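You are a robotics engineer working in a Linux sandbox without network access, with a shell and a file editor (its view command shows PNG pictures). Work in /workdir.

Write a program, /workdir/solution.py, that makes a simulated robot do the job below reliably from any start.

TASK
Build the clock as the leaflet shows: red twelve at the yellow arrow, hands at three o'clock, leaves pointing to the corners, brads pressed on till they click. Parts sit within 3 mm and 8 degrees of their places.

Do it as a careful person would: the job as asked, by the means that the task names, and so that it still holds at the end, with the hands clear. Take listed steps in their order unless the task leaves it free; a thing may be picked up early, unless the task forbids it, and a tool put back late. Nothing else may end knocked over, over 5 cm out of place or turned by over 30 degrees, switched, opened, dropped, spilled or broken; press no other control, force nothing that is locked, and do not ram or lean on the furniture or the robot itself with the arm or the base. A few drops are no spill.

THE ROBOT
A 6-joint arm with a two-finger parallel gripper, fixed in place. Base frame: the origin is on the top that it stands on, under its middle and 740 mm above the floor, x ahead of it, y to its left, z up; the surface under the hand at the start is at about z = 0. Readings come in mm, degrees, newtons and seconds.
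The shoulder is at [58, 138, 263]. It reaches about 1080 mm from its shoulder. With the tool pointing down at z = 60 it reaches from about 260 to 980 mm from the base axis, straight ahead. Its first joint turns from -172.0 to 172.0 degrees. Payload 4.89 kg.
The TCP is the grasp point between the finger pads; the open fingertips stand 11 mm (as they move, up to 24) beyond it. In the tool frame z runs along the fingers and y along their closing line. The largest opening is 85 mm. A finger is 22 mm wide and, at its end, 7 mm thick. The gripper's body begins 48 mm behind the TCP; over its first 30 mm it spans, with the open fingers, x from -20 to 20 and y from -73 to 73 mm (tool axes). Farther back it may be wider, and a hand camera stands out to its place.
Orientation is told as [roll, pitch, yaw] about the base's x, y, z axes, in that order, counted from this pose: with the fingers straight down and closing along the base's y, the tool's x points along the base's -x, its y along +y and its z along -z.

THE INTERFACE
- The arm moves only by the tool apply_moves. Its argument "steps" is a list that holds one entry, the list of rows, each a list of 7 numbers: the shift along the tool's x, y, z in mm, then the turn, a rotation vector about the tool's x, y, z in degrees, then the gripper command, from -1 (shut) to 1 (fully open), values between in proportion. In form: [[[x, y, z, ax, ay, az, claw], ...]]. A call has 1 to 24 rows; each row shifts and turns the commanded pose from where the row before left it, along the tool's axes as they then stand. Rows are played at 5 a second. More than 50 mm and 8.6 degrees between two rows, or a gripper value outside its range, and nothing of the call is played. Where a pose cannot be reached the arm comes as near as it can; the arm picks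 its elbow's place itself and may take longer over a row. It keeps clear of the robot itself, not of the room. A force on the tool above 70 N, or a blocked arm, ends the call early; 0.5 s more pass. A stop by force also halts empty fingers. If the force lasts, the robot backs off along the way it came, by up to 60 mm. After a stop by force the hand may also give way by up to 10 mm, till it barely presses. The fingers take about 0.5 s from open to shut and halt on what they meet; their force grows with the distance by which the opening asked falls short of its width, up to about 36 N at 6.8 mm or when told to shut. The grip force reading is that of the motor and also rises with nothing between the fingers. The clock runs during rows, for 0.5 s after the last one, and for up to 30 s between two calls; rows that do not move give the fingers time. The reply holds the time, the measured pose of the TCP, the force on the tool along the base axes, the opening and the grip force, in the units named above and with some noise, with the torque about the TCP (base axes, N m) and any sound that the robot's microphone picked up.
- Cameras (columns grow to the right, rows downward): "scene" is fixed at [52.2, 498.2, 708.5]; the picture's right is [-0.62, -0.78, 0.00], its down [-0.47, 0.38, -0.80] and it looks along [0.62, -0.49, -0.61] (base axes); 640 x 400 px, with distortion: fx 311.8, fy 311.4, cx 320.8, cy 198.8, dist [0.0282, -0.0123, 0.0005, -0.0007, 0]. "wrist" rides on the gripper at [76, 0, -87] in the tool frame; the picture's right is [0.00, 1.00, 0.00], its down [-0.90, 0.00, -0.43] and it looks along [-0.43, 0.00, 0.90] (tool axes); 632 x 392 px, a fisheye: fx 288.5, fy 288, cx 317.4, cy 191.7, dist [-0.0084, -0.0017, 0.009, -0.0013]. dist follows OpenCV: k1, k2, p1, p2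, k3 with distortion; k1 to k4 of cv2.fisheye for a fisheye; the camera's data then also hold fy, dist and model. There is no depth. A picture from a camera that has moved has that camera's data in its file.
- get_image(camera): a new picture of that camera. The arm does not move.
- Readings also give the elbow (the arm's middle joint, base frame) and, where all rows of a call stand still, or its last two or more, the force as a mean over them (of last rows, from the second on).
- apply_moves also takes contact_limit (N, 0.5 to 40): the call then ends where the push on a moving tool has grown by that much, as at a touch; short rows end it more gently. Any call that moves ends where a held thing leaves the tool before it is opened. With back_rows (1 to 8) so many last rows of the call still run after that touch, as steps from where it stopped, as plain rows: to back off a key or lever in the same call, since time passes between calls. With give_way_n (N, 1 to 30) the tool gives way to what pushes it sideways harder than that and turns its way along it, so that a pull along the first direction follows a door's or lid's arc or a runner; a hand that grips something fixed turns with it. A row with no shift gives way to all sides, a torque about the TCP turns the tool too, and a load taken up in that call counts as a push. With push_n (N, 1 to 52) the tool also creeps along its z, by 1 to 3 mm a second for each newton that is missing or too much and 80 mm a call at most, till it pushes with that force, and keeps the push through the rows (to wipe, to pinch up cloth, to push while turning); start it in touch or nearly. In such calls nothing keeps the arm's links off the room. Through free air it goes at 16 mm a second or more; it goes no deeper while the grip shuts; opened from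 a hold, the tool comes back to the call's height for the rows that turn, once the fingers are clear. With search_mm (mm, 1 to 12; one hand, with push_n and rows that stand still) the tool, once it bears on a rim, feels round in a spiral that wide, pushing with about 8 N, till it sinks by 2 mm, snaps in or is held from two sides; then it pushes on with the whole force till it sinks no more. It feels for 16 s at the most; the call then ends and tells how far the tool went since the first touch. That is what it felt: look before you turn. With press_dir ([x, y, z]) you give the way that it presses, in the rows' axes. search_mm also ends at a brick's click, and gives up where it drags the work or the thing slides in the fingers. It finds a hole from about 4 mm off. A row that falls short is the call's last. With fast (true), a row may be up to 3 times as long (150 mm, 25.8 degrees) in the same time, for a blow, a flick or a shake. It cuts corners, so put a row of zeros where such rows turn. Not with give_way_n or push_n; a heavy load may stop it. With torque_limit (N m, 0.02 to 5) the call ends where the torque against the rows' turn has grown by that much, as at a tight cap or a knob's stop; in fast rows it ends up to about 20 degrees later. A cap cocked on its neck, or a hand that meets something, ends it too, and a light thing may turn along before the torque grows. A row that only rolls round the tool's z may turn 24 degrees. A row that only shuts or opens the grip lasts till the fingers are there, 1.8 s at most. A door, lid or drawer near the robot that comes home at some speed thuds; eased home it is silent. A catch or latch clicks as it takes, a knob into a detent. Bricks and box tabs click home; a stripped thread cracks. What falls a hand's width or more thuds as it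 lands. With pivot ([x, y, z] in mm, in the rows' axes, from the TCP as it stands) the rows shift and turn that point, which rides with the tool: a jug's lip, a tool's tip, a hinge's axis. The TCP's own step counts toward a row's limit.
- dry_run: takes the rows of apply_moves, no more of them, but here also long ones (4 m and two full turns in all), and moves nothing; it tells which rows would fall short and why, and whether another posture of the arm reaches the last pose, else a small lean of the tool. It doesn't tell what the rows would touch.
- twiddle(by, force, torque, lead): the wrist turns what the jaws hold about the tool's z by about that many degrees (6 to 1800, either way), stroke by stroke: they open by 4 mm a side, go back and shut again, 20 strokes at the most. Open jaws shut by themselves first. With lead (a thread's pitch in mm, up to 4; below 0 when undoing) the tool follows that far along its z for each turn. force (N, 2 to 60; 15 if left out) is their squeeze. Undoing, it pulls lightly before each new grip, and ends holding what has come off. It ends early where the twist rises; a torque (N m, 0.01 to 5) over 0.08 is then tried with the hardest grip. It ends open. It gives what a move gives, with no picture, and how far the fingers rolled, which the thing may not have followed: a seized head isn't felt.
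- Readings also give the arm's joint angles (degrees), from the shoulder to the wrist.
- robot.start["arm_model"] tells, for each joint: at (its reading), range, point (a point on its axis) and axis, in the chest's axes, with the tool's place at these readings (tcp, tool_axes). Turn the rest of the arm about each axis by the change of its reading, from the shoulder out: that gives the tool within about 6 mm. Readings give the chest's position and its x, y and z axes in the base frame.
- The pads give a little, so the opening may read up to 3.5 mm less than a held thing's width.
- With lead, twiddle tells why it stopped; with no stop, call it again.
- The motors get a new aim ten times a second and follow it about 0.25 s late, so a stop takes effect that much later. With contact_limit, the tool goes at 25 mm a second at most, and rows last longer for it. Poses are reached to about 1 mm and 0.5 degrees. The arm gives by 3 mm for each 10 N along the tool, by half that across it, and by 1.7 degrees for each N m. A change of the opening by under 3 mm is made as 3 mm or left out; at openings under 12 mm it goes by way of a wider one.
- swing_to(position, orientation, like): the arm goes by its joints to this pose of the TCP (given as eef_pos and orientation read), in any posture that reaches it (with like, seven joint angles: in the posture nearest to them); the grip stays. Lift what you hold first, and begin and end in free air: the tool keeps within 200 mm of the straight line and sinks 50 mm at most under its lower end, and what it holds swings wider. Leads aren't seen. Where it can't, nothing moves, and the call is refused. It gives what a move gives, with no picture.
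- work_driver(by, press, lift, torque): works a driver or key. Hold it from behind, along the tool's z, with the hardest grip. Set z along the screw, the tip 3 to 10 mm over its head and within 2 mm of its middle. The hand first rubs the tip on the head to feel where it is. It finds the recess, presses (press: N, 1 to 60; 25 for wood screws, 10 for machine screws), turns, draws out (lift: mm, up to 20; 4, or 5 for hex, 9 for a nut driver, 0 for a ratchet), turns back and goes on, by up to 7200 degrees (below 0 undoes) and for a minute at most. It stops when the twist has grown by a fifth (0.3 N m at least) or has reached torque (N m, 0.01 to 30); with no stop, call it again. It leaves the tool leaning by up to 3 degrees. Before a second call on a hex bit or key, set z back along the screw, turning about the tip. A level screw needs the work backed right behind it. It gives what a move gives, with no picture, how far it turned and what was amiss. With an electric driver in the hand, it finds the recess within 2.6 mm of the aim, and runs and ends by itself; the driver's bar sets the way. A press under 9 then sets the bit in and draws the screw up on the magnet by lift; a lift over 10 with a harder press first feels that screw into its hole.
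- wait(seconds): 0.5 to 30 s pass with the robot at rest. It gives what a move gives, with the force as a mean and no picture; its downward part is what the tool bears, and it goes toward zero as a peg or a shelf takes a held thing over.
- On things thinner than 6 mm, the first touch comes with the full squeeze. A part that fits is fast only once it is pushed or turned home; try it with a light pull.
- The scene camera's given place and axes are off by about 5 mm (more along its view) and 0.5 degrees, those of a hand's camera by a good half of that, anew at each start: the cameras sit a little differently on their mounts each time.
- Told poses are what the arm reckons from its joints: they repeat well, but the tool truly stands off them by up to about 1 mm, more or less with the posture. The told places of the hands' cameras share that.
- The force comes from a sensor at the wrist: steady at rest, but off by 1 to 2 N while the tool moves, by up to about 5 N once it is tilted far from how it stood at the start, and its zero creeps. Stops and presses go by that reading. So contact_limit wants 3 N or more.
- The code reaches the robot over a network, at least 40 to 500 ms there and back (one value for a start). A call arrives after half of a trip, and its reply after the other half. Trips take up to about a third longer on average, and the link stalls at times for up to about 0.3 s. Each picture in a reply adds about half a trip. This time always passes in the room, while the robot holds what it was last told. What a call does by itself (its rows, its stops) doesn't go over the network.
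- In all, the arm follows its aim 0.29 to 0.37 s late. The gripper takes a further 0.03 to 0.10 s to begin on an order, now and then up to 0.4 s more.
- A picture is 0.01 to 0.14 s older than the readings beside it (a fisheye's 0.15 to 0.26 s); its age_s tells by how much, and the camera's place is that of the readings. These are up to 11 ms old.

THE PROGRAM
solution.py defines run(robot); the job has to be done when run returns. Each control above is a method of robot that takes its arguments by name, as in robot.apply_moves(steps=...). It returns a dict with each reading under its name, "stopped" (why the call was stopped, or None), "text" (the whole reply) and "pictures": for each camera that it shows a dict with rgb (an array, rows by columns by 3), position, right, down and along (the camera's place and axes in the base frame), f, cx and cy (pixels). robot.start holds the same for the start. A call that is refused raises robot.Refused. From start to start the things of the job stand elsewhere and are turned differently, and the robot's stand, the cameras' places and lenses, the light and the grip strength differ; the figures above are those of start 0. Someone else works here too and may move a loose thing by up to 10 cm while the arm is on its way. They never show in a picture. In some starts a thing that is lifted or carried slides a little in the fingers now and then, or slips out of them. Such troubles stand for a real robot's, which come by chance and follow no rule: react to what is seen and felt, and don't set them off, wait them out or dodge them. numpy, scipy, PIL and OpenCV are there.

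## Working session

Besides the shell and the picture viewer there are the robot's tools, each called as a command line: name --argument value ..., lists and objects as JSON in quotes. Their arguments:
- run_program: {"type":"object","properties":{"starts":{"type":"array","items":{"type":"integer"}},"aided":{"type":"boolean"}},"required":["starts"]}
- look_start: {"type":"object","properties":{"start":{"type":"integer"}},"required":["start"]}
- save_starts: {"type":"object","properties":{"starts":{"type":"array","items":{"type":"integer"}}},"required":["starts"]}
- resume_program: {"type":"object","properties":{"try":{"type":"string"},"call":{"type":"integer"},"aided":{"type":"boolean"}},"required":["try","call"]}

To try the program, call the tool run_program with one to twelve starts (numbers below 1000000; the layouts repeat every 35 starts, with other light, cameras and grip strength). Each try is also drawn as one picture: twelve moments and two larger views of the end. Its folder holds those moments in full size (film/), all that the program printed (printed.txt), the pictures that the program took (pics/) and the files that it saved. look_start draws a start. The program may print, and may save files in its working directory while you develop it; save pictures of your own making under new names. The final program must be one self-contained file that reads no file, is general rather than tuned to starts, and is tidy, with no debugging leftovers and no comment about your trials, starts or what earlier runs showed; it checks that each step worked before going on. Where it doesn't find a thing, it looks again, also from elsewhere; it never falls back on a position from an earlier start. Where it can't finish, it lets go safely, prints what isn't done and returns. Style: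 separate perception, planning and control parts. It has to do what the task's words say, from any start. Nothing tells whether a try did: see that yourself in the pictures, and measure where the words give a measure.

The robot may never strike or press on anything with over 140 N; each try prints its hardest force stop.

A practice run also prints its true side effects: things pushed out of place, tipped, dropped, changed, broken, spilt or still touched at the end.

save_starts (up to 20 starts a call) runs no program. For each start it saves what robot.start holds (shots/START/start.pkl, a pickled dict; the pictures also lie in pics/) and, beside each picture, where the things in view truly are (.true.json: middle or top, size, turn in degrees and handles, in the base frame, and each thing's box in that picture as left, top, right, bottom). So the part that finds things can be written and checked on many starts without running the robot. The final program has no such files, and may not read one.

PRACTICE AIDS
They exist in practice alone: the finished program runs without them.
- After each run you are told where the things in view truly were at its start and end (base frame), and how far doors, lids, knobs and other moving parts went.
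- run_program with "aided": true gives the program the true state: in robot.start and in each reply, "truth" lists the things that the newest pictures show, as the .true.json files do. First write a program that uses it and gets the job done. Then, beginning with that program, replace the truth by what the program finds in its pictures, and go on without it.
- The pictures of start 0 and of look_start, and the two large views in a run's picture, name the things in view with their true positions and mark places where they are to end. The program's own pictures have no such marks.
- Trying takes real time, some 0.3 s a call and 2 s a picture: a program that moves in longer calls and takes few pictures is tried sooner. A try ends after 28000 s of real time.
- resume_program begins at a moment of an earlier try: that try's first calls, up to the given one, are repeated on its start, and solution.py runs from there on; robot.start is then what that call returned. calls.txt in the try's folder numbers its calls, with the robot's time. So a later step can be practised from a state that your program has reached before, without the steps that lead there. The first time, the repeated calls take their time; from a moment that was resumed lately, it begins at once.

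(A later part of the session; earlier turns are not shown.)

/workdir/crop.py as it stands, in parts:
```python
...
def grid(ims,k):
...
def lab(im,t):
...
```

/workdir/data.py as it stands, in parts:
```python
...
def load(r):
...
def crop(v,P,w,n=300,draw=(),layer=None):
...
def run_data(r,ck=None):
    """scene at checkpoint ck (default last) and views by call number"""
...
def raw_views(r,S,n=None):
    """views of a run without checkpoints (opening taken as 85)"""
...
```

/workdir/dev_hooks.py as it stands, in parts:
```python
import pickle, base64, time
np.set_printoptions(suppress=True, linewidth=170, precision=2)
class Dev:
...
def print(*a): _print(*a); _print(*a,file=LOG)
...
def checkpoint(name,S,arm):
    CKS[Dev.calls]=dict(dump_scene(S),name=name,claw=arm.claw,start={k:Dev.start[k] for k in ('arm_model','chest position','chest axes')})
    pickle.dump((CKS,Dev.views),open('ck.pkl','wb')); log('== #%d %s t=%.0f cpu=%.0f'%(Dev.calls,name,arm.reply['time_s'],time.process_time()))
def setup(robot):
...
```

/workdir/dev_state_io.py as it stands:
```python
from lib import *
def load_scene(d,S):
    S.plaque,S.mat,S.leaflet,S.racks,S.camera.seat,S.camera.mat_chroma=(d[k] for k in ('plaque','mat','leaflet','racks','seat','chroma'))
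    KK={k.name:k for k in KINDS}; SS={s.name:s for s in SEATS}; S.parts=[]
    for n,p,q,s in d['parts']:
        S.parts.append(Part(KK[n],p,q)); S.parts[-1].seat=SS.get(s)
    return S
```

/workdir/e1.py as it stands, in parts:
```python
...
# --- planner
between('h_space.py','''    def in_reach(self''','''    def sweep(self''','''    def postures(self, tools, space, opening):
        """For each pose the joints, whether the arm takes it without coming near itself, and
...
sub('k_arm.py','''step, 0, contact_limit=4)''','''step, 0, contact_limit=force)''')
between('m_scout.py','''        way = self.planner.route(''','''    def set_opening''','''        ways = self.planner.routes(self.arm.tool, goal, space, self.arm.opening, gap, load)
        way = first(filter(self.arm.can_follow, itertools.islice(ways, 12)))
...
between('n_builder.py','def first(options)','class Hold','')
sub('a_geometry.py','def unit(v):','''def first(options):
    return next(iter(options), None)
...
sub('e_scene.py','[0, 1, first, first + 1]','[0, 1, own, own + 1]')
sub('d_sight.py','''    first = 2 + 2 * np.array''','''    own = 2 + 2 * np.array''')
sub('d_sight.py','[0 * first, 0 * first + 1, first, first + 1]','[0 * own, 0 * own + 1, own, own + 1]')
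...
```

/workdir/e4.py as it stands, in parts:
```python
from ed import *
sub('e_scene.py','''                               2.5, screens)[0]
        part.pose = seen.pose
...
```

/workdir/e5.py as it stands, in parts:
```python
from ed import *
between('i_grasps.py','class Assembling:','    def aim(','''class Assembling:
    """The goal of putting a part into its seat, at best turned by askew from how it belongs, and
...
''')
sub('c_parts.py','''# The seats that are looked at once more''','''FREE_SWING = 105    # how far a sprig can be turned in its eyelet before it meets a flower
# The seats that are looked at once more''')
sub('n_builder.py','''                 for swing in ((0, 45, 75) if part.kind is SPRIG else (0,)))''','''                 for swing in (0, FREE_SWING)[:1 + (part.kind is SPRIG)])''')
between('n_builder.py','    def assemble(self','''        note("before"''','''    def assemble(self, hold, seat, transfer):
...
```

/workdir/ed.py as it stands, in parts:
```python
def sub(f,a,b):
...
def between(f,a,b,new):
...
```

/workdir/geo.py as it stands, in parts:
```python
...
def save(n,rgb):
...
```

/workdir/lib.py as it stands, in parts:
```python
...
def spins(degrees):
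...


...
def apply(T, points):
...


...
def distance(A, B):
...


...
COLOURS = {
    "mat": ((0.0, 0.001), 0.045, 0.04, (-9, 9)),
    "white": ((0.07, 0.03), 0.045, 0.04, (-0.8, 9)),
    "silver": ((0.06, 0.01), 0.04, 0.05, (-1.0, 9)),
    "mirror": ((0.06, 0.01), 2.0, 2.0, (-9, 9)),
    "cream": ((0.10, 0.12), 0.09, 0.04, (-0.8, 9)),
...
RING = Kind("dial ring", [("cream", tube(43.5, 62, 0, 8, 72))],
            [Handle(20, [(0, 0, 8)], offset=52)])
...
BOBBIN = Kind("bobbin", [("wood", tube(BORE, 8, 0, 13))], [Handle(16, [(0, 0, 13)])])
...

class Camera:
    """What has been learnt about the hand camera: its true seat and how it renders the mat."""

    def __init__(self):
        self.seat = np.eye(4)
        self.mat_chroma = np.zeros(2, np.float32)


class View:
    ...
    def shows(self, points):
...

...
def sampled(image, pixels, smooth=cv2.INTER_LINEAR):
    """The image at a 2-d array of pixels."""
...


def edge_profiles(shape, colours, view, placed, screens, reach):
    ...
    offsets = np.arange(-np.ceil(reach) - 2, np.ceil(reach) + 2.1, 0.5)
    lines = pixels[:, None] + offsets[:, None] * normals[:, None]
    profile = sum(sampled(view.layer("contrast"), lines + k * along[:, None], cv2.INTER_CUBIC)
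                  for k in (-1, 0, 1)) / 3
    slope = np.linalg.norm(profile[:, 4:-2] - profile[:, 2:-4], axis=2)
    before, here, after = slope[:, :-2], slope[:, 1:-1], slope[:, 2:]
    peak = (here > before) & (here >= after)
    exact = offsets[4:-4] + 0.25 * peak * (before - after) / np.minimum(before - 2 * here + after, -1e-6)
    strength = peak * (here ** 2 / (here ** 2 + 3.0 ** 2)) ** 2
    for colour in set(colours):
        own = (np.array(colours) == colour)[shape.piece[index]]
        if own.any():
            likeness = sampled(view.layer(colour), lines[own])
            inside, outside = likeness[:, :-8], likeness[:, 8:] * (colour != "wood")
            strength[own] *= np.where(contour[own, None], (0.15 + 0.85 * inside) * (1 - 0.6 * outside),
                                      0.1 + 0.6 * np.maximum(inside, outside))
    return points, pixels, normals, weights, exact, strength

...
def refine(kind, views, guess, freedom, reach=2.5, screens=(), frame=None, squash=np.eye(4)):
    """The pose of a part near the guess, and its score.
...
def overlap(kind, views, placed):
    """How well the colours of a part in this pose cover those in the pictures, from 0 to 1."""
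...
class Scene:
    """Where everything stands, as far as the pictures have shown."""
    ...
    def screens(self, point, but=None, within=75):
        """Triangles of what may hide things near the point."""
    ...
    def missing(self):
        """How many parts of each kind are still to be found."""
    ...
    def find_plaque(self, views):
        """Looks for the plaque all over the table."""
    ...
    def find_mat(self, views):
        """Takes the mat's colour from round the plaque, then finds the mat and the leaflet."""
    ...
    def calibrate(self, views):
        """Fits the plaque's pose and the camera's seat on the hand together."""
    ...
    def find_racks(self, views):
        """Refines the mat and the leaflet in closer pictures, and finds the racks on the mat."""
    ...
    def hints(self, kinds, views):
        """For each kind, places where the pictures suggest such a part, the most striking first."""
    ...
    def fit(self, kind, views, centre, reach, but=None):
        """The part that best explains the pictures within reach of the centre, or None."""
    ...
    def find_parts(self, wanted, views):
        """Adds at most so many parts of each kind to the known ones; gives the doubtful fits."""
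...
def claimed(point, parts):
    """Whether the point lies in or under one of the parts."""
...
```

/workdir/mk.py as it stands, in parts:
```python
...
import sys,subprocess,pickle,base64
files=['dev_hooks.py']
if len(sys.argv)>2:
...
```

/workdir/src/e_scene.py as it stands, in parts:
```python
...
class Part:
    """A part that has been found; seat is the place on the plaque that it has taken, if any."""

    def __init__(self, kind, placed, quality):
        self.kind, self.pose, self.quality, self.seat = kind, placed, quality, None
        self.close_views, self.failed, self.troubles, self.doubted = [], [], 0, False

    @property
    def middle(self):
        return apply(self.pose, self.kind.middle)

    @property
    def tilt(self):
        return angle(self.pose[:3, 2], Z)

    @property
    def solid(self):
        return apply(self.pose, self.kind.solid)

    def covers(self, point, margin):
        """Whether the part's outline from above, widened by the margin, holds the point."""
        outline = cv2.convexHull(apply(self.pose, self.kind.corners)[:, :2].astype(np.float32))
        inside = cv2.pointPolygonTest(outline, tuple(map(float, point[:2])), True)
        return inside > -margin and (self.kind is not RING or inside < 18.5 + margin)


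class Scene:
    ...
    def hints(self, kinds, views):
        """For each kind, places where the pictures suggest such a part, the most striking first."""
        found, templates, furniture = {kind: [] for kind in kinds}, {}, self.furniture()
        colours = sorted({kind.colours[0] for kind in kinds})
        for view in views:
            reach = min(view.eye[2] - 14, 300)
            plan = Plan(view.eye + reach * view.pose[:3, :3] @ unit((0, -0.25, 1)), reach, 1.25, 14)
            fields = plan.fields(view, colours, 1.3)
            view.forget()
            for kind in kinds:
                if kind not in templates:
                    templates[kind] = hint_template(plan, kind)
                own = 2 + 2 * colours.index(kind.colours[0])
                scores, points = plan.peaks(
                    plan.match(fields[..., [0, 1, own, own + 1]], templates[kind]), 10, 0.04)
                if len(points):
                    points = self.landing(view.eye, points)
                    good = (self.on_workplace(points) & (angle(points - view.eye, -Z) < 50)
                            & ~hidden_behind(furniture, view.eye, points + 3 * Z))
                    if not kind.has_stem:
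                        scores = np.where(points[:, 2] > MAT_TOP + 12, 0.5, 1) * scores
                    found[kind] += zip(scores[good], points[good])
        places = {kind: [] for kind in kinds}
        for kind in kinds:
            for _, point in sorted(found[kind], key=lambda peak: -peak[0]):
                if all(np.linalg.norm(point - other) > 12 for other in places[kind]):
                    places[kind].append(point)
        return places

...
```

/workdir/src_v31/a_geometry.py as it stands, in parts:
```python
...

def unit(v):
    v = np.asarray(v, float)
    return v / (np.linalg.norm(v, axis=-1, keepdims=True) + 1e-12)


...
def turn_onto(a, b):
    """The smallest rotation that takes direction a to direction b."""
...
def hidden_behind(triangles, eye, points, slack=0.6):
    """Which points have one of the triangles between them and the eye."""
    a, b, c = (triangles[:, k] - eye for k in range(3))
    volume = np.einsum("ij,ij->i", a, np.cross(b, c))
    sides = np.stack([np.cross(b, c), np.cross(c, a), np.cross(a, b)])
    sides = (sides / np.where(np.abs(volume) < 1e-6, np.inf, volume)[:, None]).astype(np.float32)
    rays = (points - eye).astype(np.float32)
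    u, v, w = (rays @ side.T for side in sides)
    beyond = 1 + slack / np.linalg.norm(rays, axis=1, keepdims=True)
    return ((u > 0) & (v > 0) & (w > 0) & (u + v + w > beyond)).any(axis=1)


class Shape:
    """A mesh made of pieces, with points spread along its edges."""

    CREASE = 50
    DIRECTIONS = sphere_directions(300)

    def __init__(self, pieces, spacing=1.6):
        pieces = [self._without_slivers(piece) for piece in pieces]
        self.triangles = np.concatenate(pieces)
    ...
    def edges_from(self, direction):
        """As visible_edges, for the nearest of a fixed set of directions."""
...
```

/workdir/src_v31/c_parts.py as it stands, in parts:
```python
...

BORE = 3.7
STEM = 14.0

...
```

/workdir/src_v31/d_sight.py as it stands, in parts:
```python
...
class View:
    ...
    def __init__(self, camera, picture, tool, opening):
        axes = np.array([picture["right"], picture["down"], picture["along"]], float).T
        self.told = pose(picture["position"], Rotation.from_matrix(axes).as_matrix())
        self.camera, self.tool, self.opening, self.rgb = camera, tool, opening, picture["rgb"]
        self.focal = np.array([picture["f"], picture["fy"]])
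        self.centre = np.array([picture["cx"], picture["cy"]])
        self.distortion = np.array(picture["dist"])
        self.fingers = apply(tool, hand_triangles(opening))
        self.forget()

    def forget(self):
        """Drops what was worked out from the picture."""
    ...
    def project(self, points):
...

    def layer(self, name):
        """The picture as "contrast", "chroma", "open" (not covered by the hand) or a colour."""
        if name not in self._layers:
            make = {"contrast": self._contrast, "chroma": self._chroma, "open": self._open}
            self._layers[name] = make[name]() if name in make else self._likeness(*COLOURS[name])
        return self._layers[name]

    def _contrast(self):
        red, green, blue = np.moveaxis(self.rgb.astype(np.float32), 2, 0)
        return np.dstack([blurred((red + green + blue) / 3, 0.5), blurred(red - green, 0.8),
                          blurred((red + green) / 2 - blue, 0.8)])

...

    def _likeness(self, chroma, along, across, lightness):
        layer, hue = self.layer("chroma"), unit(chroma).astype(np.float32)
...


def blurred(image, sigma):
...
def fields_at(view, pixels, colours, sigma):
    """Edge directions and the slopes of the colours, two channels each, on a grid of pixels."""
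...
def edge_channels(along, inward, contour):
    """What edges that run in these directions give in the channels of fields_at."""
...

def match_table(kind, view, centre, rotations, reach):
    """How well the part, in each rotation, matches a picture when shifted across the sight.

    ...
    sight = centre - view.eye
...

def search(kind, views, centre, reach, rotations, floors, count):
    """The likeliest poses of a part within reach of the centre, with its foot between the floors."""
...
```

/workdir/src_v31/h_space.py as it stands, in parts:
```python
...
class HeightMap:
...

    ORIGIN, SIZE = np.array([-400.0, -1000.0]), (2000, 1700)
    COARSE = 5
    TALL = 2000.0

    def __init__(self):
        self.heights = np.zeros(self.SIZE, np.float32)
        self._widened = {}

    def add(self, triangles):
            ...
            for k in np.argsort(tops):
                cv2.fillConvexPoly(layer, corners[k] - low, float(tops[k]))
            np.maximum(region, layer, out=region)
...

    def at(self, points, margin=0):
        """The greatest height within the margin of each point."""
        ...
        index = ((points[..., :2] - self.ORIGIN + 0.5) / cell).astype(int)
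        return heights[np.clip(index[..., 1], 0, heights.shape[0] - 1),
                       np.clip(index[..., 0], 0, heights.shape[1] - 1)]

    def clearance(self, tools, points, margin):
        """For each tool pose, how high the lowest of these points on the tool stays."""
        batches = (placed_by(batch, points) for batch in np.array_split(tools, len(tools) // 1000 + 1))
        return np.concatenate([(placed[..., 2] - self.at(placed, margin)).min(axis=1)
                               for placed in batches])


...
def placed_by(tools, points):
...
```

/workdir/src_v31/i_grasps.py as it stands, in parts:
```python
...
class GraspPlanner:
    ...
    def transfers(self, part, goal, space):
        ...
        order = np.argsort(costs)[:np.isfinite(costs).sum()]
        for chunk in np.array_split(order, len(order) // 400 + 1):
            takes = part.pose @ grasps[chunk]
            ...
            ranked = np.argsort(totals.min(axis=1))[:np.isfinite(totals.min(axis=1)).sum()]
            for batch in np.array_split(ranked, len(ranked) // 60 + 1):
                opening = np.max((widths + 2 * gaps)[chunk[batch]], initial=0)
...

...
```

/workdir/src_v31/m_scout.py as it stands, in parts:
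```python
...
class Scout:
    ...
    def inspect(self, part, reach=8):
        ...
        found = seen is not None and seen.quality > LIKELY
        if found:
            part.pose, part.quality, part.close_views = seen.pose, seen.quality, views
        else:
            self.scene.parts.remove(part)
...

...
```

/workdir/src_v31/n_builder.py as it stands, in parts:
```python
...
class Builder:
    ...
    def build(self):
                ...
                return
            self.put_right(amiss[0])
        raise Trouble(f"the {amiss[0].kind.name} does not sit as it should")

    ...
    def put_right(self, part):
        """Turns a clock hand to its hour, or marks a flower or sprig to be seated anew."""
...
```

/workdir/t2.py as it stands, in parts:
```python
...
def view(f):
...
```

```bash
cd /workdir && python3 - <<'P'
from ed import *
between('d_sight.py','''        self.forget()
''','''    @property
    def pose''','\n')
between('d_sight.py','''    def layer(self, name):''','''    def _contrast''','''    @functools.lru_cache(30)
    def layer(self, name):
        """The picture as "contrast", "chroma", "open" (not covered by the hand) or a colour."""
        make = {"contrast": self._contrast, "chroma": self._chroma, "open": self._open}
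        return make[name]() if name in make else self._likeness(*COLOURS[name])

''')
sub('e_scene.py','''            view.forget()
            for kind in kinds:''','''            for kind in kinds:''')
sub('e_scene.py','''        for view in views:
            view.forget()
''','')
between('a_geometry.py','''    u, v, w = (rays @ side.T''','''class Shape''','''    hidden = []
    for batch in batches(rays, 100):
        u, v, w = (batch @ side.T for side in sides)
        beyond = 1 + slack / np.linalg.norm(batch, axis=1, keepdims=True)
        hidden.append(((u > 0) & (v > 0) & (w > 0) & (u + v + w > beyond)).any(axis=1))
    return np.concatenate(hidden)


''')
sub('a_geometry.py','''def unit(v):''','''def batches(array, size):
    return np.array_split(array, len(array) // size + 1)


def unit(v):''')
between('d_sight.py','def match_table','def search','''def outline_templates(kind, rotations, sight, cell, half):
    """For each rotation of the part, a sparse row that weighs the fields round its middle."""
    shape, colours, side = kind.shape, sorted(set(kind.colours)), 2 * half + 1
    outlines = [shape.edges_from(-sight @ rotation) for rotation in rotations]
    owner = np.concatenate([np.full(len(index), k) for k, (index, _) in enumerate(outlines)])
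    index, contour = (np.concatenate(column) for column in zip(*outlines))
    turned = (turn_onto(Z, sight).T @ rotations)[owner]
    points, along, inward = (np.einsum("nij,nj->ni", turned, v[index]) for v in (
        shape.points - kind.middle, shape.tangents, shape.inward))
    depth = np.linalg.norm(sight)
    spots = np.clip((points[:, :2] * depth / (depth + points[:, 2:]) / cell).round() + half,
                    0, side - 1).astype(int)
    weights = np.linalg.norm(along[:, :2], axis=1) * shape.lengths[index] * np.where(contour, 1, 0.5)
    weights /= np.bincount(owner, weights)[owner]
    own = 2 + 2 * np.array([colours.index(c) for c in kind.colours])[shape.piece[index]]
    channels = np.stack([0 * own, 0 * own + 1, own, own + 1])
    values = weights * edge_channels(along, inward, contour)
    columns = (channels * side + spots[:, 1]) * side + spots[:, 0]
    return sparse.csr_matrix((values.ravel(), (np.tile(owner, 4), columns.ravel())),
                             (len(rotations), (2 + 2 * len(colours)) * side ** 2), np.float32)


def match_table(kind, view, centre, rotations, reach):
    """How well the part, in each rotation, matches a picture when shifted across the sight.

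    Gives the table (rotation, row, column) and the matrix that turns a shift into a cell."""
    cell, stride = 0.75 * max(1, kind.radius / 40), 2
    sight = centre - view.eye
    across = turn_onto(Z, sight)[:, :2]
    shifts, half = int(reach / cell / stride) + 1, int(1.15 * kind.radius / cell) + 2
    ticks = np.arange(-half - shifts * stride, half + shifts * stride + 1) * cell
    pixels = view.project(centre + np.dstack(np.meshgrid(ticks, ticks)) @ across.T)
    fields = fields_at(view, pixels, sorted(set(kind.colours)), (1.0 + kind.slack) / 0.75)
    windows = np.lib.stride_tricks.sliding_window_view(fields, (2 * half + 1,) * 2, axis=(0, 1))
    templates = sparse.vstack([outline_templates(kind, batch, sight, cell, half)
                               for batch in batches(rotations, 200)])
    table = [templates @ np.moveaxis(row, 0, -1).reshape(-1, len(row))
             for row in windows[::stride, ::stride]]
    return np.stack(table, axis=1), across / (cell * stride)


''')
sub('h_space.py','''    ORIGIN, SIZE = np.array([-400.0, -1000.0]), (2000, 1700)
    COARSE = 5
''','''    ORIGIN, SIZE = np.array([-300.0, -900.0]), (1750, 1550)
    COARSE, STEP = 5, 0.1
''')
sub('h_space.py','np.zeros(self.SIZE, np.float32)','np.zeros(self.SIZE, np.int16)')
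sub('h_space.py','float(tops[k]))','round(tops[k] / self.STEP))')
sub('h_space.py','''        return heights[np.clip(index[..., 1], 0, heights.shape[0] - 1),
                       np.clip(index[..., 0], 0, heights.shape[1] - 1)]''','''        return self.STEP * heights[np.clip(index[..., 1], 0, heights.shape[0] - 1),
                                   np.clip(index[..., 0], 0, heights.shape[1] - 1)]''')
sub('h_space.py','''        batches = (placed_by(batch, points) for batch in np.array_split(tools, len(tools) // 1000 + 1))
        return np.concatenate([(placed[..., 2] - self.at(placed, margin)).min(axis=1)
                               for placed in batches])''','''        clouds = (placed_by(batch, points) for batch in batches(tools, 100))
        return np.concatenate([(cloud[..., 2] - self.at(cloud, margin)).min(axis=1)
                               for cloud in clouds])''')
sub('i_grasps.py','np.array_split(order, len(order) // 400 + 1)','batches(order, 400)')
sub('i_grasps.py','np.array_split(ranked, len(ranked) // 60 + 1)','batches(ranked, 60)')
sub('dev_hooks.py',"""cpu=%.0f'%(Dev.calls,name,arm.reply['time_s'],time.process_time()))""","""cpu=%.0f/%dMB'%(Dev.calls,name,arm.reply['time_s'],time.process_time(),resource.getrusage(0).ru_maxrss>>10))""")
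sub('dev_hooks.py','import pickle, base64, time','import pickle, base64, time, resource')
P
sed -n 12,30p src/d_sight.py; ./build.sh; OMP_NUM_THREADS=1 timeout 500 python3 t.py 049_start32 2>&1 | tail -50
```

```text
class View:
    """One picture, with the tool's pose and opening when it was taken."""

    def __init__(self, camera, picture, tool, opening):
        axes = np.array([picture["right"], picture["down"], picture["along"]], float).T
        self.told = pose(picture["position"], Rotation.from_matrix(axes).as_matrix())
        self.camera, self.tool, self.opening, self.rgb = camera, tool, opening, picture["rgb"]
        self.focal = np.array([picture["f"], picture["fy"]])
        self.centre = np.array([picture["cx"], picture["cy"]])
        self.distortion = np.array(picture["dist"])
        self.fingers = apply(tool, hand_triangles(opening))

    @property
    def pose(self):
        return self.told @ self.camera.seat

    @property
    def eye(self):
26
mat rss 149 cpu 9
racks rss 216 cpu 23
dial ring [ 290.14 -111.05   17.  ] rss 244 cpu 44
orange gear [756.33 229.31  17.  ] rss 244 cpu 47
leaf sprig [ 188.08 -178.9    35.  ] rss 244 cpu 62
leaf sprig [ 229.9  -242.18   35.  ] rss 244 cpu 67
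minute hand [614.73 283.48  17.  ] rss 244 cpu 73
hour hand [554.77 220.21  17.  ] rss 244 cpu 78
parts rss 244 cpu 89
dial ring [ 287.06 -111.75   11.59] 0 1.35
orange gear [757.97 234.92  13.55] 0 0.89
gold gear [684.49 108.42  13.98] 0 0.93
teal gear [620.19 171.16  13.73] 0 1.03
blue flower [ 460.54 -109.2    31.13] 0 1.34
red flower [ 404.33 -283.2    22.59] 0 1.53
red flower [ 350.79 -355.19   22.38] 0 1.51
yellow flower [ 256.96 -305.94   30.17] 0 1.32
leaf sprig [ 232.55 -231.91   30.17] 0 1.4
leaf sprig [ 182.71 -182.82   29.93] 0 1.33
white gear [665.43 286.58  13.68] 0 1.08
minute hand [615.19 280.93  11.13] 0 1.12
hour hand [555.42 220.16  11.99] 0 0.95
brad [567.01  -2.55  14.01] 0 1.0
brad [ 498.05 -111.44   13.87] 0 0.98
brad [492.75 -40.14  13.34] 0 0.97
brad [601.26   9.82  14.81] 0 0.92
brad [580.66 144.82  13.3 ] 0 0.9
bobbin [783.46  69.67   6.36] 0 0.79
bobbin [826.17 291.23   7.19] 86 0.51
```

```bash
cd /workdir && python3 - <<'P'
from ed import *
sub('d_sight.py','''    table = [templates @ np.moveaxis(row, 0, -1).reshape(-1, len(row))
             for row in windows[::stride, ::stride]]
''','''    used = np.unique(templates.indices)
    templates, spots = templates[:, used], np.unravel_index(used, windows.shape[2:])
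    table = [templates @ np.moveaxis(row, 0, -1)[spots] for row in windows[::stride, ::stride]]
''')
P
./build.sh; cat runs/049_start29/log.txt | tail -12 | cut -c1-200; cat > t2.py <<'P'
import lib; lib.note=lambda *a:None
from data import *
S,V=run_data('049_start29'); P=np.array([825,289,7.]); print(V.numbers)
vs=[n for n in V.numbers if V[n].shows(P)[0] and np.linalg.norm(V[n].eye-P)<330]
ims=[]
for n in vs:
    f=S.fit(BOBBIN,[V[n]],P,11); h=S.hints([BOBBIN],[V[n]])[BOBBIN]; d=[np.linalg.norm(x-P) for x in h]
    print(n,round(np.linalg.norm(V[n].eye-P)),f and (f.middle,round(f.tilt),round(f.quality,2)),len(h),np.argmin(d) if d else None,round(min(d)) if d else None)
    ims.append(lab(crop(V[n],P,70,220,[(BOBBIN,f.pose)] if f else []),str(n)))
save('v/a.png',grid(ims,6))
P
OMP_NUM_THREADS=1 python3 t2.py
```

```text
    123 before T:[-0.6 -0.3 -1.4] yaw+0.0 tilt 0/180
    123 in hand 0.59 0.61 [ 0.55 -0.06  0.  ] -0.0 [ 0.42 -0.06 -0.06] [-0.   -2.26  0.  ]
    123 after  T:[-0.1 -0.3 -1.4] yaw+0.0 tilt 0/180
    124 above [0.29 0.35]
    125 height 1.96 1.6 [-0.3 -0.3  0.2]
    128 plaque 0.7 [-0.22  0.04  0.18]
    128 on seat 1.2 [0.12 0.07 0.7 ] [-0.03 -0.12 89.35]
    128 seated T:[ 0.5 -0.  -0. ] yaw+0.0 tilt 0/0 T:[0.6 0.1 0.7] yaw+0.0 tilt 0/0
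== #129 bobbin for the orange gear t=204 cpu=90
    187 on seat 0.09 [0.2  0.   9.94] [ 0.05 -0.1  -0.  ]
FAILED no loose bobbin is to be found
== #274 end t=471 cpu=123
[4, 7, 10, 13, 16, 19, 22, 25, 28, 31, 34, 37, 40, 43, 46, 49, 52, 55, 58, 61, 64, 67, 70, 73, 76, 79, 84, 90, 93, 98, 104, 108, 113, 120, 123, 128, 133, 136, 139, 142, 145, 148, 151, 154, 157, 160, 163, 166, 169, 172, 175, 178, 181, 184, 187, 190, 193, 196, 199, 202, 205, 209, 212, 215, 218, 221, 224, 227, 230, 233, 236, 239, 242, 245, 248, 251, 254, 257, 260, 264, 267, 270, 273]
43 250 (array([820.87, 289.06,  12.39]), 75, np.float64(0.75)) 70 8 3
46 298 (array([815.1 , 281.93,  10.16]), 56, np.float64(0.41)) 128 8 3
76 285 (array([821.28, 277.24,   8.56]), 62, np.float64(-0.09)) 67 12 4
145 248 (array([821.92, 288.6 ,   9.83]), 105, np.float64(0.6)) 69 7 3
148 299 (array([814.62, 282.5 ,  10.1 ]), 56, np.float64(0.32)) 120 15 3
178 285 (array([821.16, 277.71,   8.51]), 120, np.float64(0.16)) 75 10 4
227 292 (array([823.34, 289.57,   8.29]), 78, np.float64(0.61)) 85 15 3
230 284 (array([832.02, 299.18,   9.92]), 56, np.float64(0.67)) 42 3 4
233 242 (array([823.85, 288.33,   7.27]), 97, np.float64(1.0)) 46 5 3
236 250 (array([825.33, 289.88,   6.43]), 102, np.float64(0.96)) 82 8 3
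239 327 (array([824.25, 287.97,   5.61]), 0, np.float64(0.04)) 98 8 5
270 142 (array([824.56, 289.05,   6.97]), 94, np.float64(1.15)) 33 4 3
273 145 (array([825.25, 289.2 ,   5.81]), 84, np.float64(0.46)) 40 4 4
```

View /workdir/v/a.png

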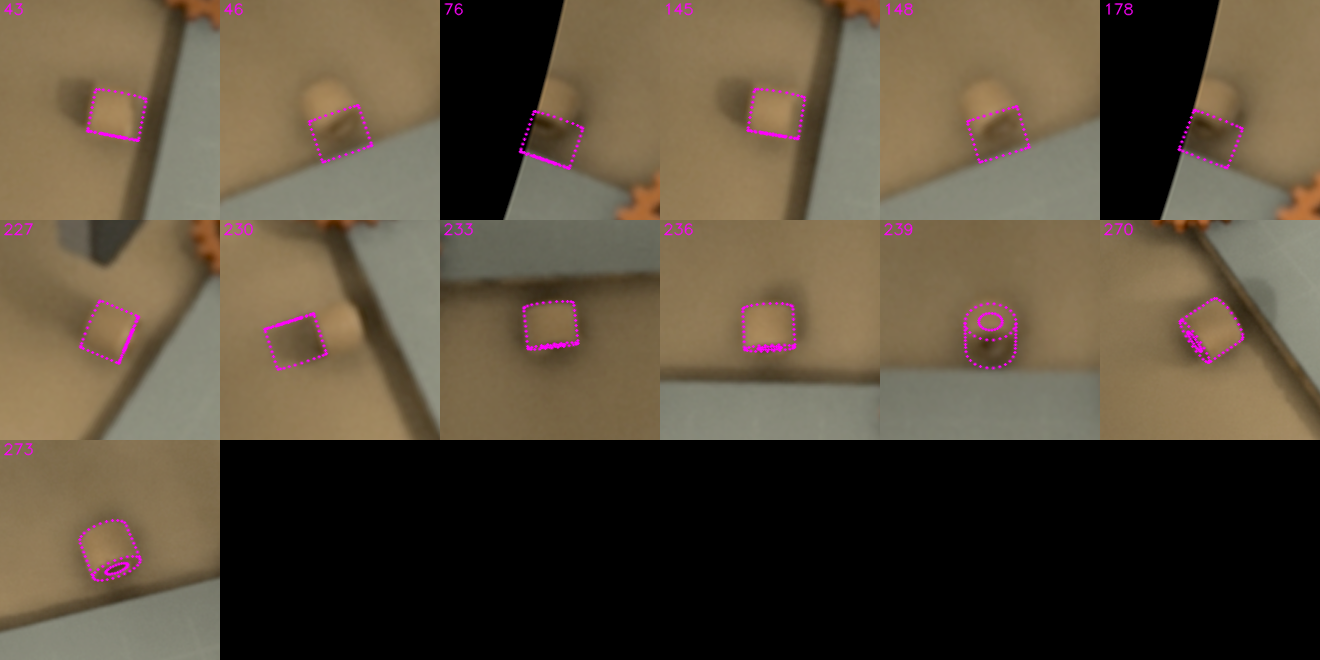

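```bash
cd /workdir && python3 - <<'P'
from ed import *
sub('d_sight.py','''    strength = peak * (here ** 2 / (here ** 2 + 3.0 ** 2)) ** 2
''','''    faint = FAINT_WOOD if colours == ["wood"] else 3.0
    strength = peak * (here ** 2 / (here ** 2 + faint ** 2)) ** 2
''')
sub('d_sight.py','class Camera:','FAINT_WOOD = 3.0\n\n\nclass Camera:')
P
./build.sh; cat > t2.py <<'P'
import lib,sys; lib.note=lambda *a:None
from data import *
cases={'049_start29':[(825,289,7)],'048_start22':[(796,313,7)],'049_start31':[(758,-506,7)],'049_start33':[(889,168,7)],'049_start32':[(825,292,7),(783,70,7)],'049_start6':[(789,80,7)]}
for r in sys.argv[1:]:
    if os.path.exists(f'runs/{r}/ck.pkl'):
        C,_=pickle.load(open(f'runs/{r}/ck.pkl','rb')); S,V=run_data(r,min(C)); vs=[V[n] for n in V.numbers[10:26]]
    else:
        S=Scene(); vs=raw_views(r,S,28); S.find_plaque(vs[:3]); S.find_mat(vs[:3]); S.calibrate(vs[3:10]); S.find_racks(vs[3:]); vs=vs[10:]; V=None
        S.find_parts({k:n for k,n in S.missing().items() if k is not BOBBIN},vs)
    S.parts=[p for p in S.parts if p.kind is not BOBBIN or p.middle[2]>11]
    H=[h for h in S.hints([BOBBIN],vs)[BOBBIN] if not claimed(h,S.parts)][:17]
    true=[min(np.linalg.norm((h-P)[:2]) for P in cases[r])<9 for h in H]
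    print(r,'rank',np.flatnonzero(true))
    for t in (3,2,1.4):
        lib.FAINT_WOOD=t
        F=[S.fit(BOBBIN,vs,h,11) for h in H]; Q=np.array([f.quality if f else -9 for f in F])
        print('  ',t,'true',Q[true],'false',np.sort(Q[~np.array(true)])[::-1][:5])
        if r=='049_start29':
            P=np.array(cases[r][0],float)
            print('     close',[round(S.fit(BOBBIN,[V[n] for n in ns],P,8).quality,2) for ns in ((270,273),(270,),(273,))])
            for a,b in ((209,212),(248,251),(254,257),(264,267)):
                pass
P
(OMP_NUM_THREADS=1 python3 t2.py 049_start29 048_start22 049_start32 > /tmp/a.txt 2>&1 &) ; OMP_NUM_THREADS=1 timeout 560 python3 t2.py 049_start31 049_start33 049_start6; sleep 5; cat /tmp/a.txt
```

```text
049_start31 rank [0]
   3 true [0.72] false [ 0.71  0.49  0.39 -0.4  -0.72]
   2 true [0.84] false [ 0.86  0.61  0.44 -0.26 -0.7 ]
   1.4 true [0.92] false [ 0.92  0.66  0.46 -0.09 -0.69]
049_start33 rank [0]
   3 true [1.1] false [ 0.09 -0.49 -0.67 -0.72 -0.77]
   2 true [1.25] false [ 0.16 -0.27 -0.3  -0.59 -0.75]
   1.4 true [1.32] false [ 0.41 -0.03 -0.14 -0.44 -0.74]
049_start6 rank [1]
   3 true [1.12] false [ 1.39  0.28 -0.15 -0.22 -0.49]
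   2 true [1.24] false [ 1.43  0.56  0.07 -0.33 -0.38]
   1.4 true [1.31] false [ 1.46  0.54  0.29  0.06 -0.41]
049_start29 rank [2]
   3 true [0.29] false [-0.4  -0.78 -0.84 -0.85 -0.85]
     close [np.float64(0.5), np.float64(1.15), np.float64(0.45)]
   2 true [0.51] false [-0.21 -0.75 -0.77 -0.8  -0.81]
     close [np.float64(0.81), np.float64(1.32), np.float64(0.77)]
   1.4 true [0.63] false [-0.04 -0.73 -0.73 -0.78 -0.79]
     close [np.float64(1.0), np.float64(1.2), np.float64(0.95)]
048_start22 rank [0]
   3 true [0.92] false [ 0.01 -0.04 -0.78 -0.79 -0.8 ]
   2 true [1.01] false [ 0.2   0.18 -0.75 -0.75 -0.76]
   1.4 true [1.06] false [ 0.48  0.4  -0.73 -0.75 -0.76]
049_start32 rank [0 1]
   3 true [0.79 0.51] false [ 0.   -0.81 -0.81 -0.86 -0.87]
   2 true [0.94 0.65] false [ 0.18 -0.77 -0.78 -0.82 -0.82]
   1.4 true [1.01 0.72] false [ 0.34 -0.6  -0.74 -0.78 -0.79]
```

```bash
cd /workdir && python3 - <<'P'
from ed import *
sub('d_sight.py','FAINT_WOOD = 3.0\n\n\n','')
sub('d_sight.py','''    faint = FAINT_WOOD if colours == ["wood"] else 3.0
''','''    faint = 1.6 if "wood" in colours else 3.0    # wood may lie on the wooden table
''')
P
./build.sh; sed -n '/#153 teal/,/gold gear t=/p' runs/049_start27/log.txt | cut -c1-190 | head -20; echo; sed -n '/#149 teal/,/gold gear t=/p' runs/049_start30/log.txt | cut -c1-190| head -8; echo;  sed -n '/#95 dial/,/bobbin for/p' runs/049_start31/log.txt | cut -c1-190; sed -n '/#814 audit/,/#835/p' runs/049_start31/log.txt | cut -c1-190 | head -12
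```

```text
== #153 teal gear t=233 cpu=91
    153 take teal gear [686.32 235.11   7.62] 0.0 w 16.0 5.5 tilt 0.0 0.14 tip [0.  0.  5.5] short 0.0
    157 measure -0.1 [0.37 0.43 1.4 ] 22.31
teal gear: the part does not seem to lie as it did
    164 take teal gear [744.89 280.88  28.88] 77.35 w 47.6 5.5 tilt 47.41 29.86 tip [ 0.45  1.69 -1.03] short 7.42
    168 measure 0.15 [-0.65  1.41 -1.01] 5.28
    168 measured [0. 0. 0.] [-0.  0.  0.] T:[  4.7  18.4 -16.2] yaw+0.0 tilt 0/77
    171 grip 36.4 0.0 [0.14 0.08 0.23]
teal gear: the jaws did not close on the part as planned
    180 take teal gear [751.35 305.39   7.1 ] 0.0 w 16.0 5.5 tilt 0.0 0.14 tip [0.  0.  5.5] short 0.0
    184 measure 1.07 [0.05 0.08 0.09] 0.0
    184 measured [-0.21  0.17  0.9 ] [-0.  0.  0.] T:[-0.1 -0.6 -0. ] yaw+0.0 tilt 0/0
    186 grip 14.8 30.8 [ 0.06 -0.46 -0.16]
    190 plaque 0.78 [-0.36  0.17  0.2 ]
    193 plaque 0.79 [-0.17  0.22  0.01]
    193 before T:[-0.3 -0.7 -0.1] yaw+0.0 tilt 0/0
    193 in hand 0.31 0.31 [-0.03 -0.21  0.  ] 0.0 [ 0.03 -0.21 -0.02] [ 0.  -0.4 -0. ]
    193 after  T:[-0.3 -0.5 -0.1] yaw+0.0 tilt 0/0
    194 above [0.58 0.02]
    195 height 1.27 1.6 [-0.7  0.4  0.9]

== #149 teal gear t=252 cpu=83
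    149 take teal gear [652.66 194.48   8.55] 0.0 w 16.0 5.5 tilt 0.0 0.06 tip [0.  0.  5.5] short 0.0
    153 measure 0.1 [ 2.83 -0.23  2.31] 0.0
teal gear: the part does not seem to lie as it did
    166 take teal gear [724.13 242.96   8.05] 0.0 w 16.0 5.5 tilt 0.0 0.06 tip [0.  0.  5.5] short 0.0
    170 measure 1.12 [-0.6   0.52  0.34] 0.0
    170 measured [-0.42  0.58 -0.05] [-0.  0.  0.] T:[ 1.3  0.5 -0. ] yaw+0.0 tilt 0/0
    172 grip 15.6 29.0 [-0.21  0.42 -0.36]

== #95 dial ring t=157 cpu=84
    95 take dial ring [ 216.64 -285.21    8.1 ] 0.0 w 20 5.5 tilt 0.0 0.05 tip [-26.    45.03   2.5 ] short 5.31
    99 measure 0.52 [-2.1   2.37 -2.66] 0.0
dial ring: the part does not seem to lie as it did
    107 take dial ring [ 216.02 -284.7     8.2 ] 0.0 w 20 5.5 tilt 0.0 0.05 tip [-26.    45.03   2.5 ] short 5.31
    112 measure 0.14 [-2.63  2.51 -0.35] 180.0
    112 measured [0. 0. 0.] [0. 0. 0.] T:[-7.  56.7 -0.2] yaw+1.0 tilt 0/0
    114 grip 0.0 17.2 [ 0.25 -0.53 -0.2 ]
dial ring: the jaws did not close on the part as planned
    124 take dial ring [ 210.66 -227.87    7.98] 0.0 w 20 5.5 tilt 0.0 0.05 tip [52.   2.   2.5] short 5.34
    128 measure 1.11 [-0.05 -0.18  0.11] 0.0
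    128 measured [-0.11 -0.39  0.02] [-0. -0. -0.] T:[-1.5  0.3 -0. ] yaw-0.4 tilt 0/0
    130 grip 19.4 23.5 [0.17 0.36 0.  ]
    136 plaque 0.79 [-0.03 -0.41  0.02]
    139 plaque 0.77 [-0.14  0.01  0.11]
    139 before T:[ 3.  -0.3 -0.5] yaw-3.9 tilt 0/0
    139 in hand 0.62 0.68 [-3.06 -0.66  0.  ] -0.0 [-3.07 -0.4   1.02] [ 0.   -0.26 -0.  ]
    139 after  T:[-0.   0.4 -0.5] yaw-0.9 tilt 0/0
    140 above [-0.11 -0.14]
    141 height 5.76 5.44 [ 0.2  0.2 -0.1]
    144 plaque 0.78 [ 0.05 -0.06 -0.15]
    144 on seat 1.04 [ 1.01  1.02 -2.04] [-1.58 -0.48 -0.99]
    144 seated T:[-2.7 -0.9  2.3] yaw+0.1 tilt 0/2 T:[-1.7  0.1  0.3] yaw-0.8 tilt 0/0
== #145 bobbin for the white gear t=304 cpu=104
== #814 audit t=1761 cpu=225
    821 plaque 0.86 [ 0.03  0.72 -0.42]
    821 on seat 0.59 [-1.23  0.38 -0.08] [0.25 0.63 0.01]
    821 audit dial ring T:[-1.  -0.7  0.4] yaw-0.7 tilt 0/1
    821 on seat 0.95 [ 0.7   0.14 -1.55] [-0.    0.   -0.86]
    821 audit minute hand T:[-0.5 -0.4  1.6] yaw+1.2 tilt 3/0
    821 on seat 1.06 [ 0.43 -0.02 -0.91] [-0.   -0.   -1.38]
    821 audit hour hand T:[-1.2 -0.7  1.9] yaw-0.3 tilt 0/0
    828 plaque 0.65 [ 0.43 -0.65  0.04]
    828 on seat 1.35 [-0.3  -0.38  0.5 ] [ -0.  -0. 180.]
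    828 audit blue flower T:[-1.2  0.1 -0.2] yaw+0.0 tilt 0/0
    828 on seat 1.24 [-0.59 -0.54  0.11] [   0.     -0.   -119.99]
```

```bash
cd /workdir && cat > t2.py <<'P'
import lib,sys; lib.note=lambda *a:None
from data import *
ims=[]
for r,ck,ns in (('049_start31',95,(99,)),('049_start31',814,(818,821)),('049_start30',658,None)):
    S,V=run_data(r,ck); p=[p for p in S.parts if p.kind is RING][0]
    ns=ns or [n for n in V.numbers if n>ck][:1]
    for n in ns:
        n=min(V.numbers,key=lambda k:abs(k-n)); v=V[n]; T,sc=refine(RING,[v],p.pose,[2,2,2,0,0,0],2.5,S.screens(p.middle,p))
        band=apply(p.pose,spins(range(0,360,5))[:,:3,0]*53+8*Z); band=band[v.shows(band)]
        ch=sampled(v.layer('chroma'),v.project(band)[None])[0]
        print(r,n,sc,overlap(RING,[v],T),np.median(ch[:,:2],0)-S.camera.mat_chroma,np.median(ch[:,2]),S.camera.mat_chroma)
        ims+=[crop(v,p.middle,200,330,[(RING,T)]),crop(v,p.middle,200,330,layer=['cream'])]
save('v/a.png',grid(ims,4))
P
OMP_NUM_THREADS=1 python3 t2.py
```

```text
049_start31 99 0.2820419881287161 0.18538359336354893 [ 0.04 -0.04] 0.63409114 [-0.04  0.04]
049_start31 818 0.293089380435024 0.1665637528707188 [ 0.04 -0.04] 0.34173483 [-0.04  0.04]
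049_start31 821 0.3377466850812238 0.26199469826417787 [ 0.04 -0.02] 0.56298184 [-0.04  0.04]
049_start30 662 0.4834943723373564 0.5969820836226888 [0.08 0.08] 0.6750109 [0.03 0.12]
```

View /workdir/v/a.png

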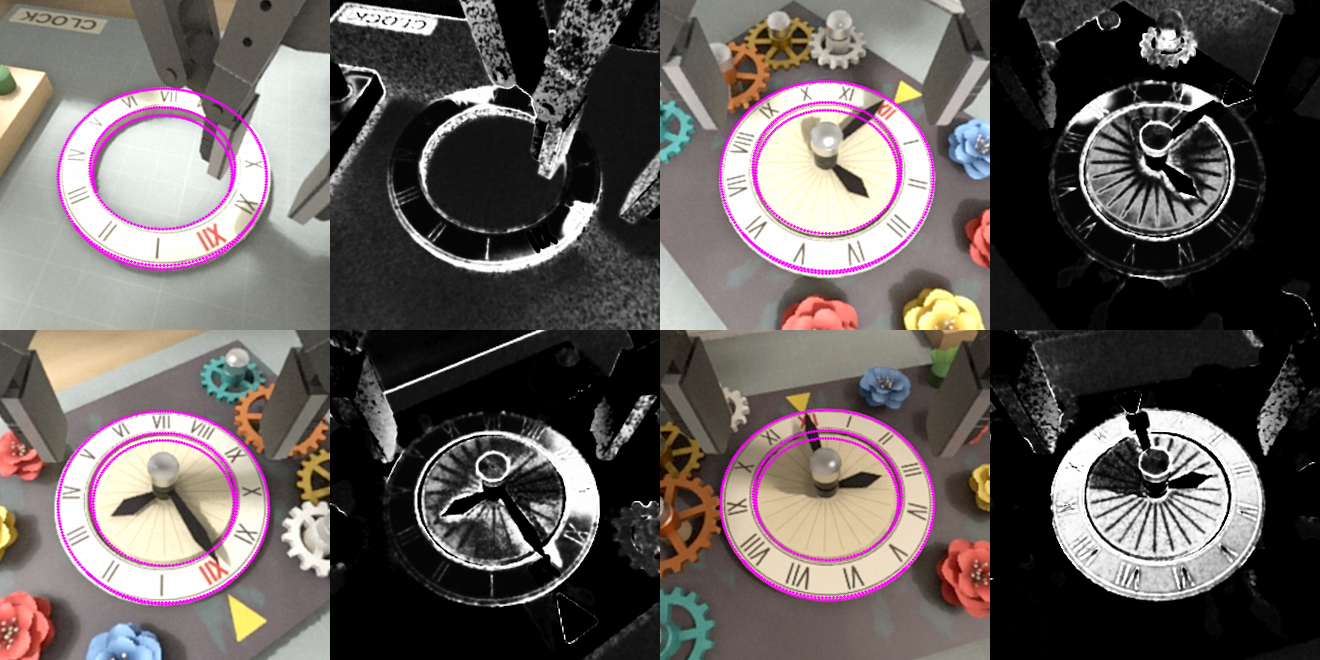

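```bash
cd /workdir && python3 - <<'P'
from ed import *
sub('d_sight.py','''        return make[name]() if name in make else self._likeness(*COLOURS[name])
''','''        if name in make:
            return make[name]()
        likeness = self._likeness(*COLOURS[name])
        return np.maximum(likeness, self._glare()) if name in PALE_COLOURS else likeness
''')
sub('d_sight.py','''    def _likeness(self''','''    def _glare(self):
        """Where the picture is too bright to tell one pale colour from another."""
        rgb = blurred(self.rgb.astype(np.float32), 0.8)
        return np.clip((rgb.max(axis=2) - 238) / 10, 0, 1) * (np.ptp(rgb, axis=2) < 32)

    def _likeness(self''')
sub('c_parts.py','''
BORE = 3.7''','''PALE_COLOURS = ("white", "silver", "cream")

BORE = 3.7''')
sub('m_scout.py','''        if found:
            part.pose''','''        if found:
            part.doubted &= distance(part.pose, seen.pose) < 4
            part.pose''')
sub('n_builder.py','''            self.put_right(amiss[0])
''','''            for part in amiss:
                self.put_right(part)
''')
P
./build.sh; OMP_NUM_THREADS=1 python3 t2.py; python3 - <<'P'
import cv2,glob,numpy as np
for r in sorted(glob.glob('/workdir/runs/04[689]_start*')):
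    fs=sorted(glob.glob(r+'/pics/*_wrist.png'))[5:40:3]
    print(r[14:],np.round([np.mean(cv2.imread(f).min(2)>235) for f in fs],2).max(),end='; ')
P
```

```text
049_start31 99 0.539687195687781 0.7190406443114972 [ 0.04 -0.04] 0.63409114 [-0.04  0.04]
049_start31 818 0.4727862254483136 0.5331170157989706 [ 0.04 -0.04] 0.34173483 [-0.04  0.04]
049_start31 821 0.5155785790396659 0.5855582164875002 [ 0.04 -0.02] 0.56298184 [-0.04  0.04]
049_start30 662 0.4834943723373564 0.5969820836226888 [0.08 0.08] 0.6750109 [0.03 0.12]
046_start15 0.01; 046_start17 0.01; 046_start18 0.0; 046_start19 0.0; 046_start20 0.0; 046_start21 0.0; 048_start22 0.01; 048_start23 0.0; 048_start24 0.03; 048_start25 0.0; 048_start26 0.01; 049_start27 0.0; 049_start29 0.0; 049_start30 0.0; 049_start31 0.06; 049_start32 0.0; 049_start33 0.01; 049_start34 0.0; 049_start6 0.01; 
```

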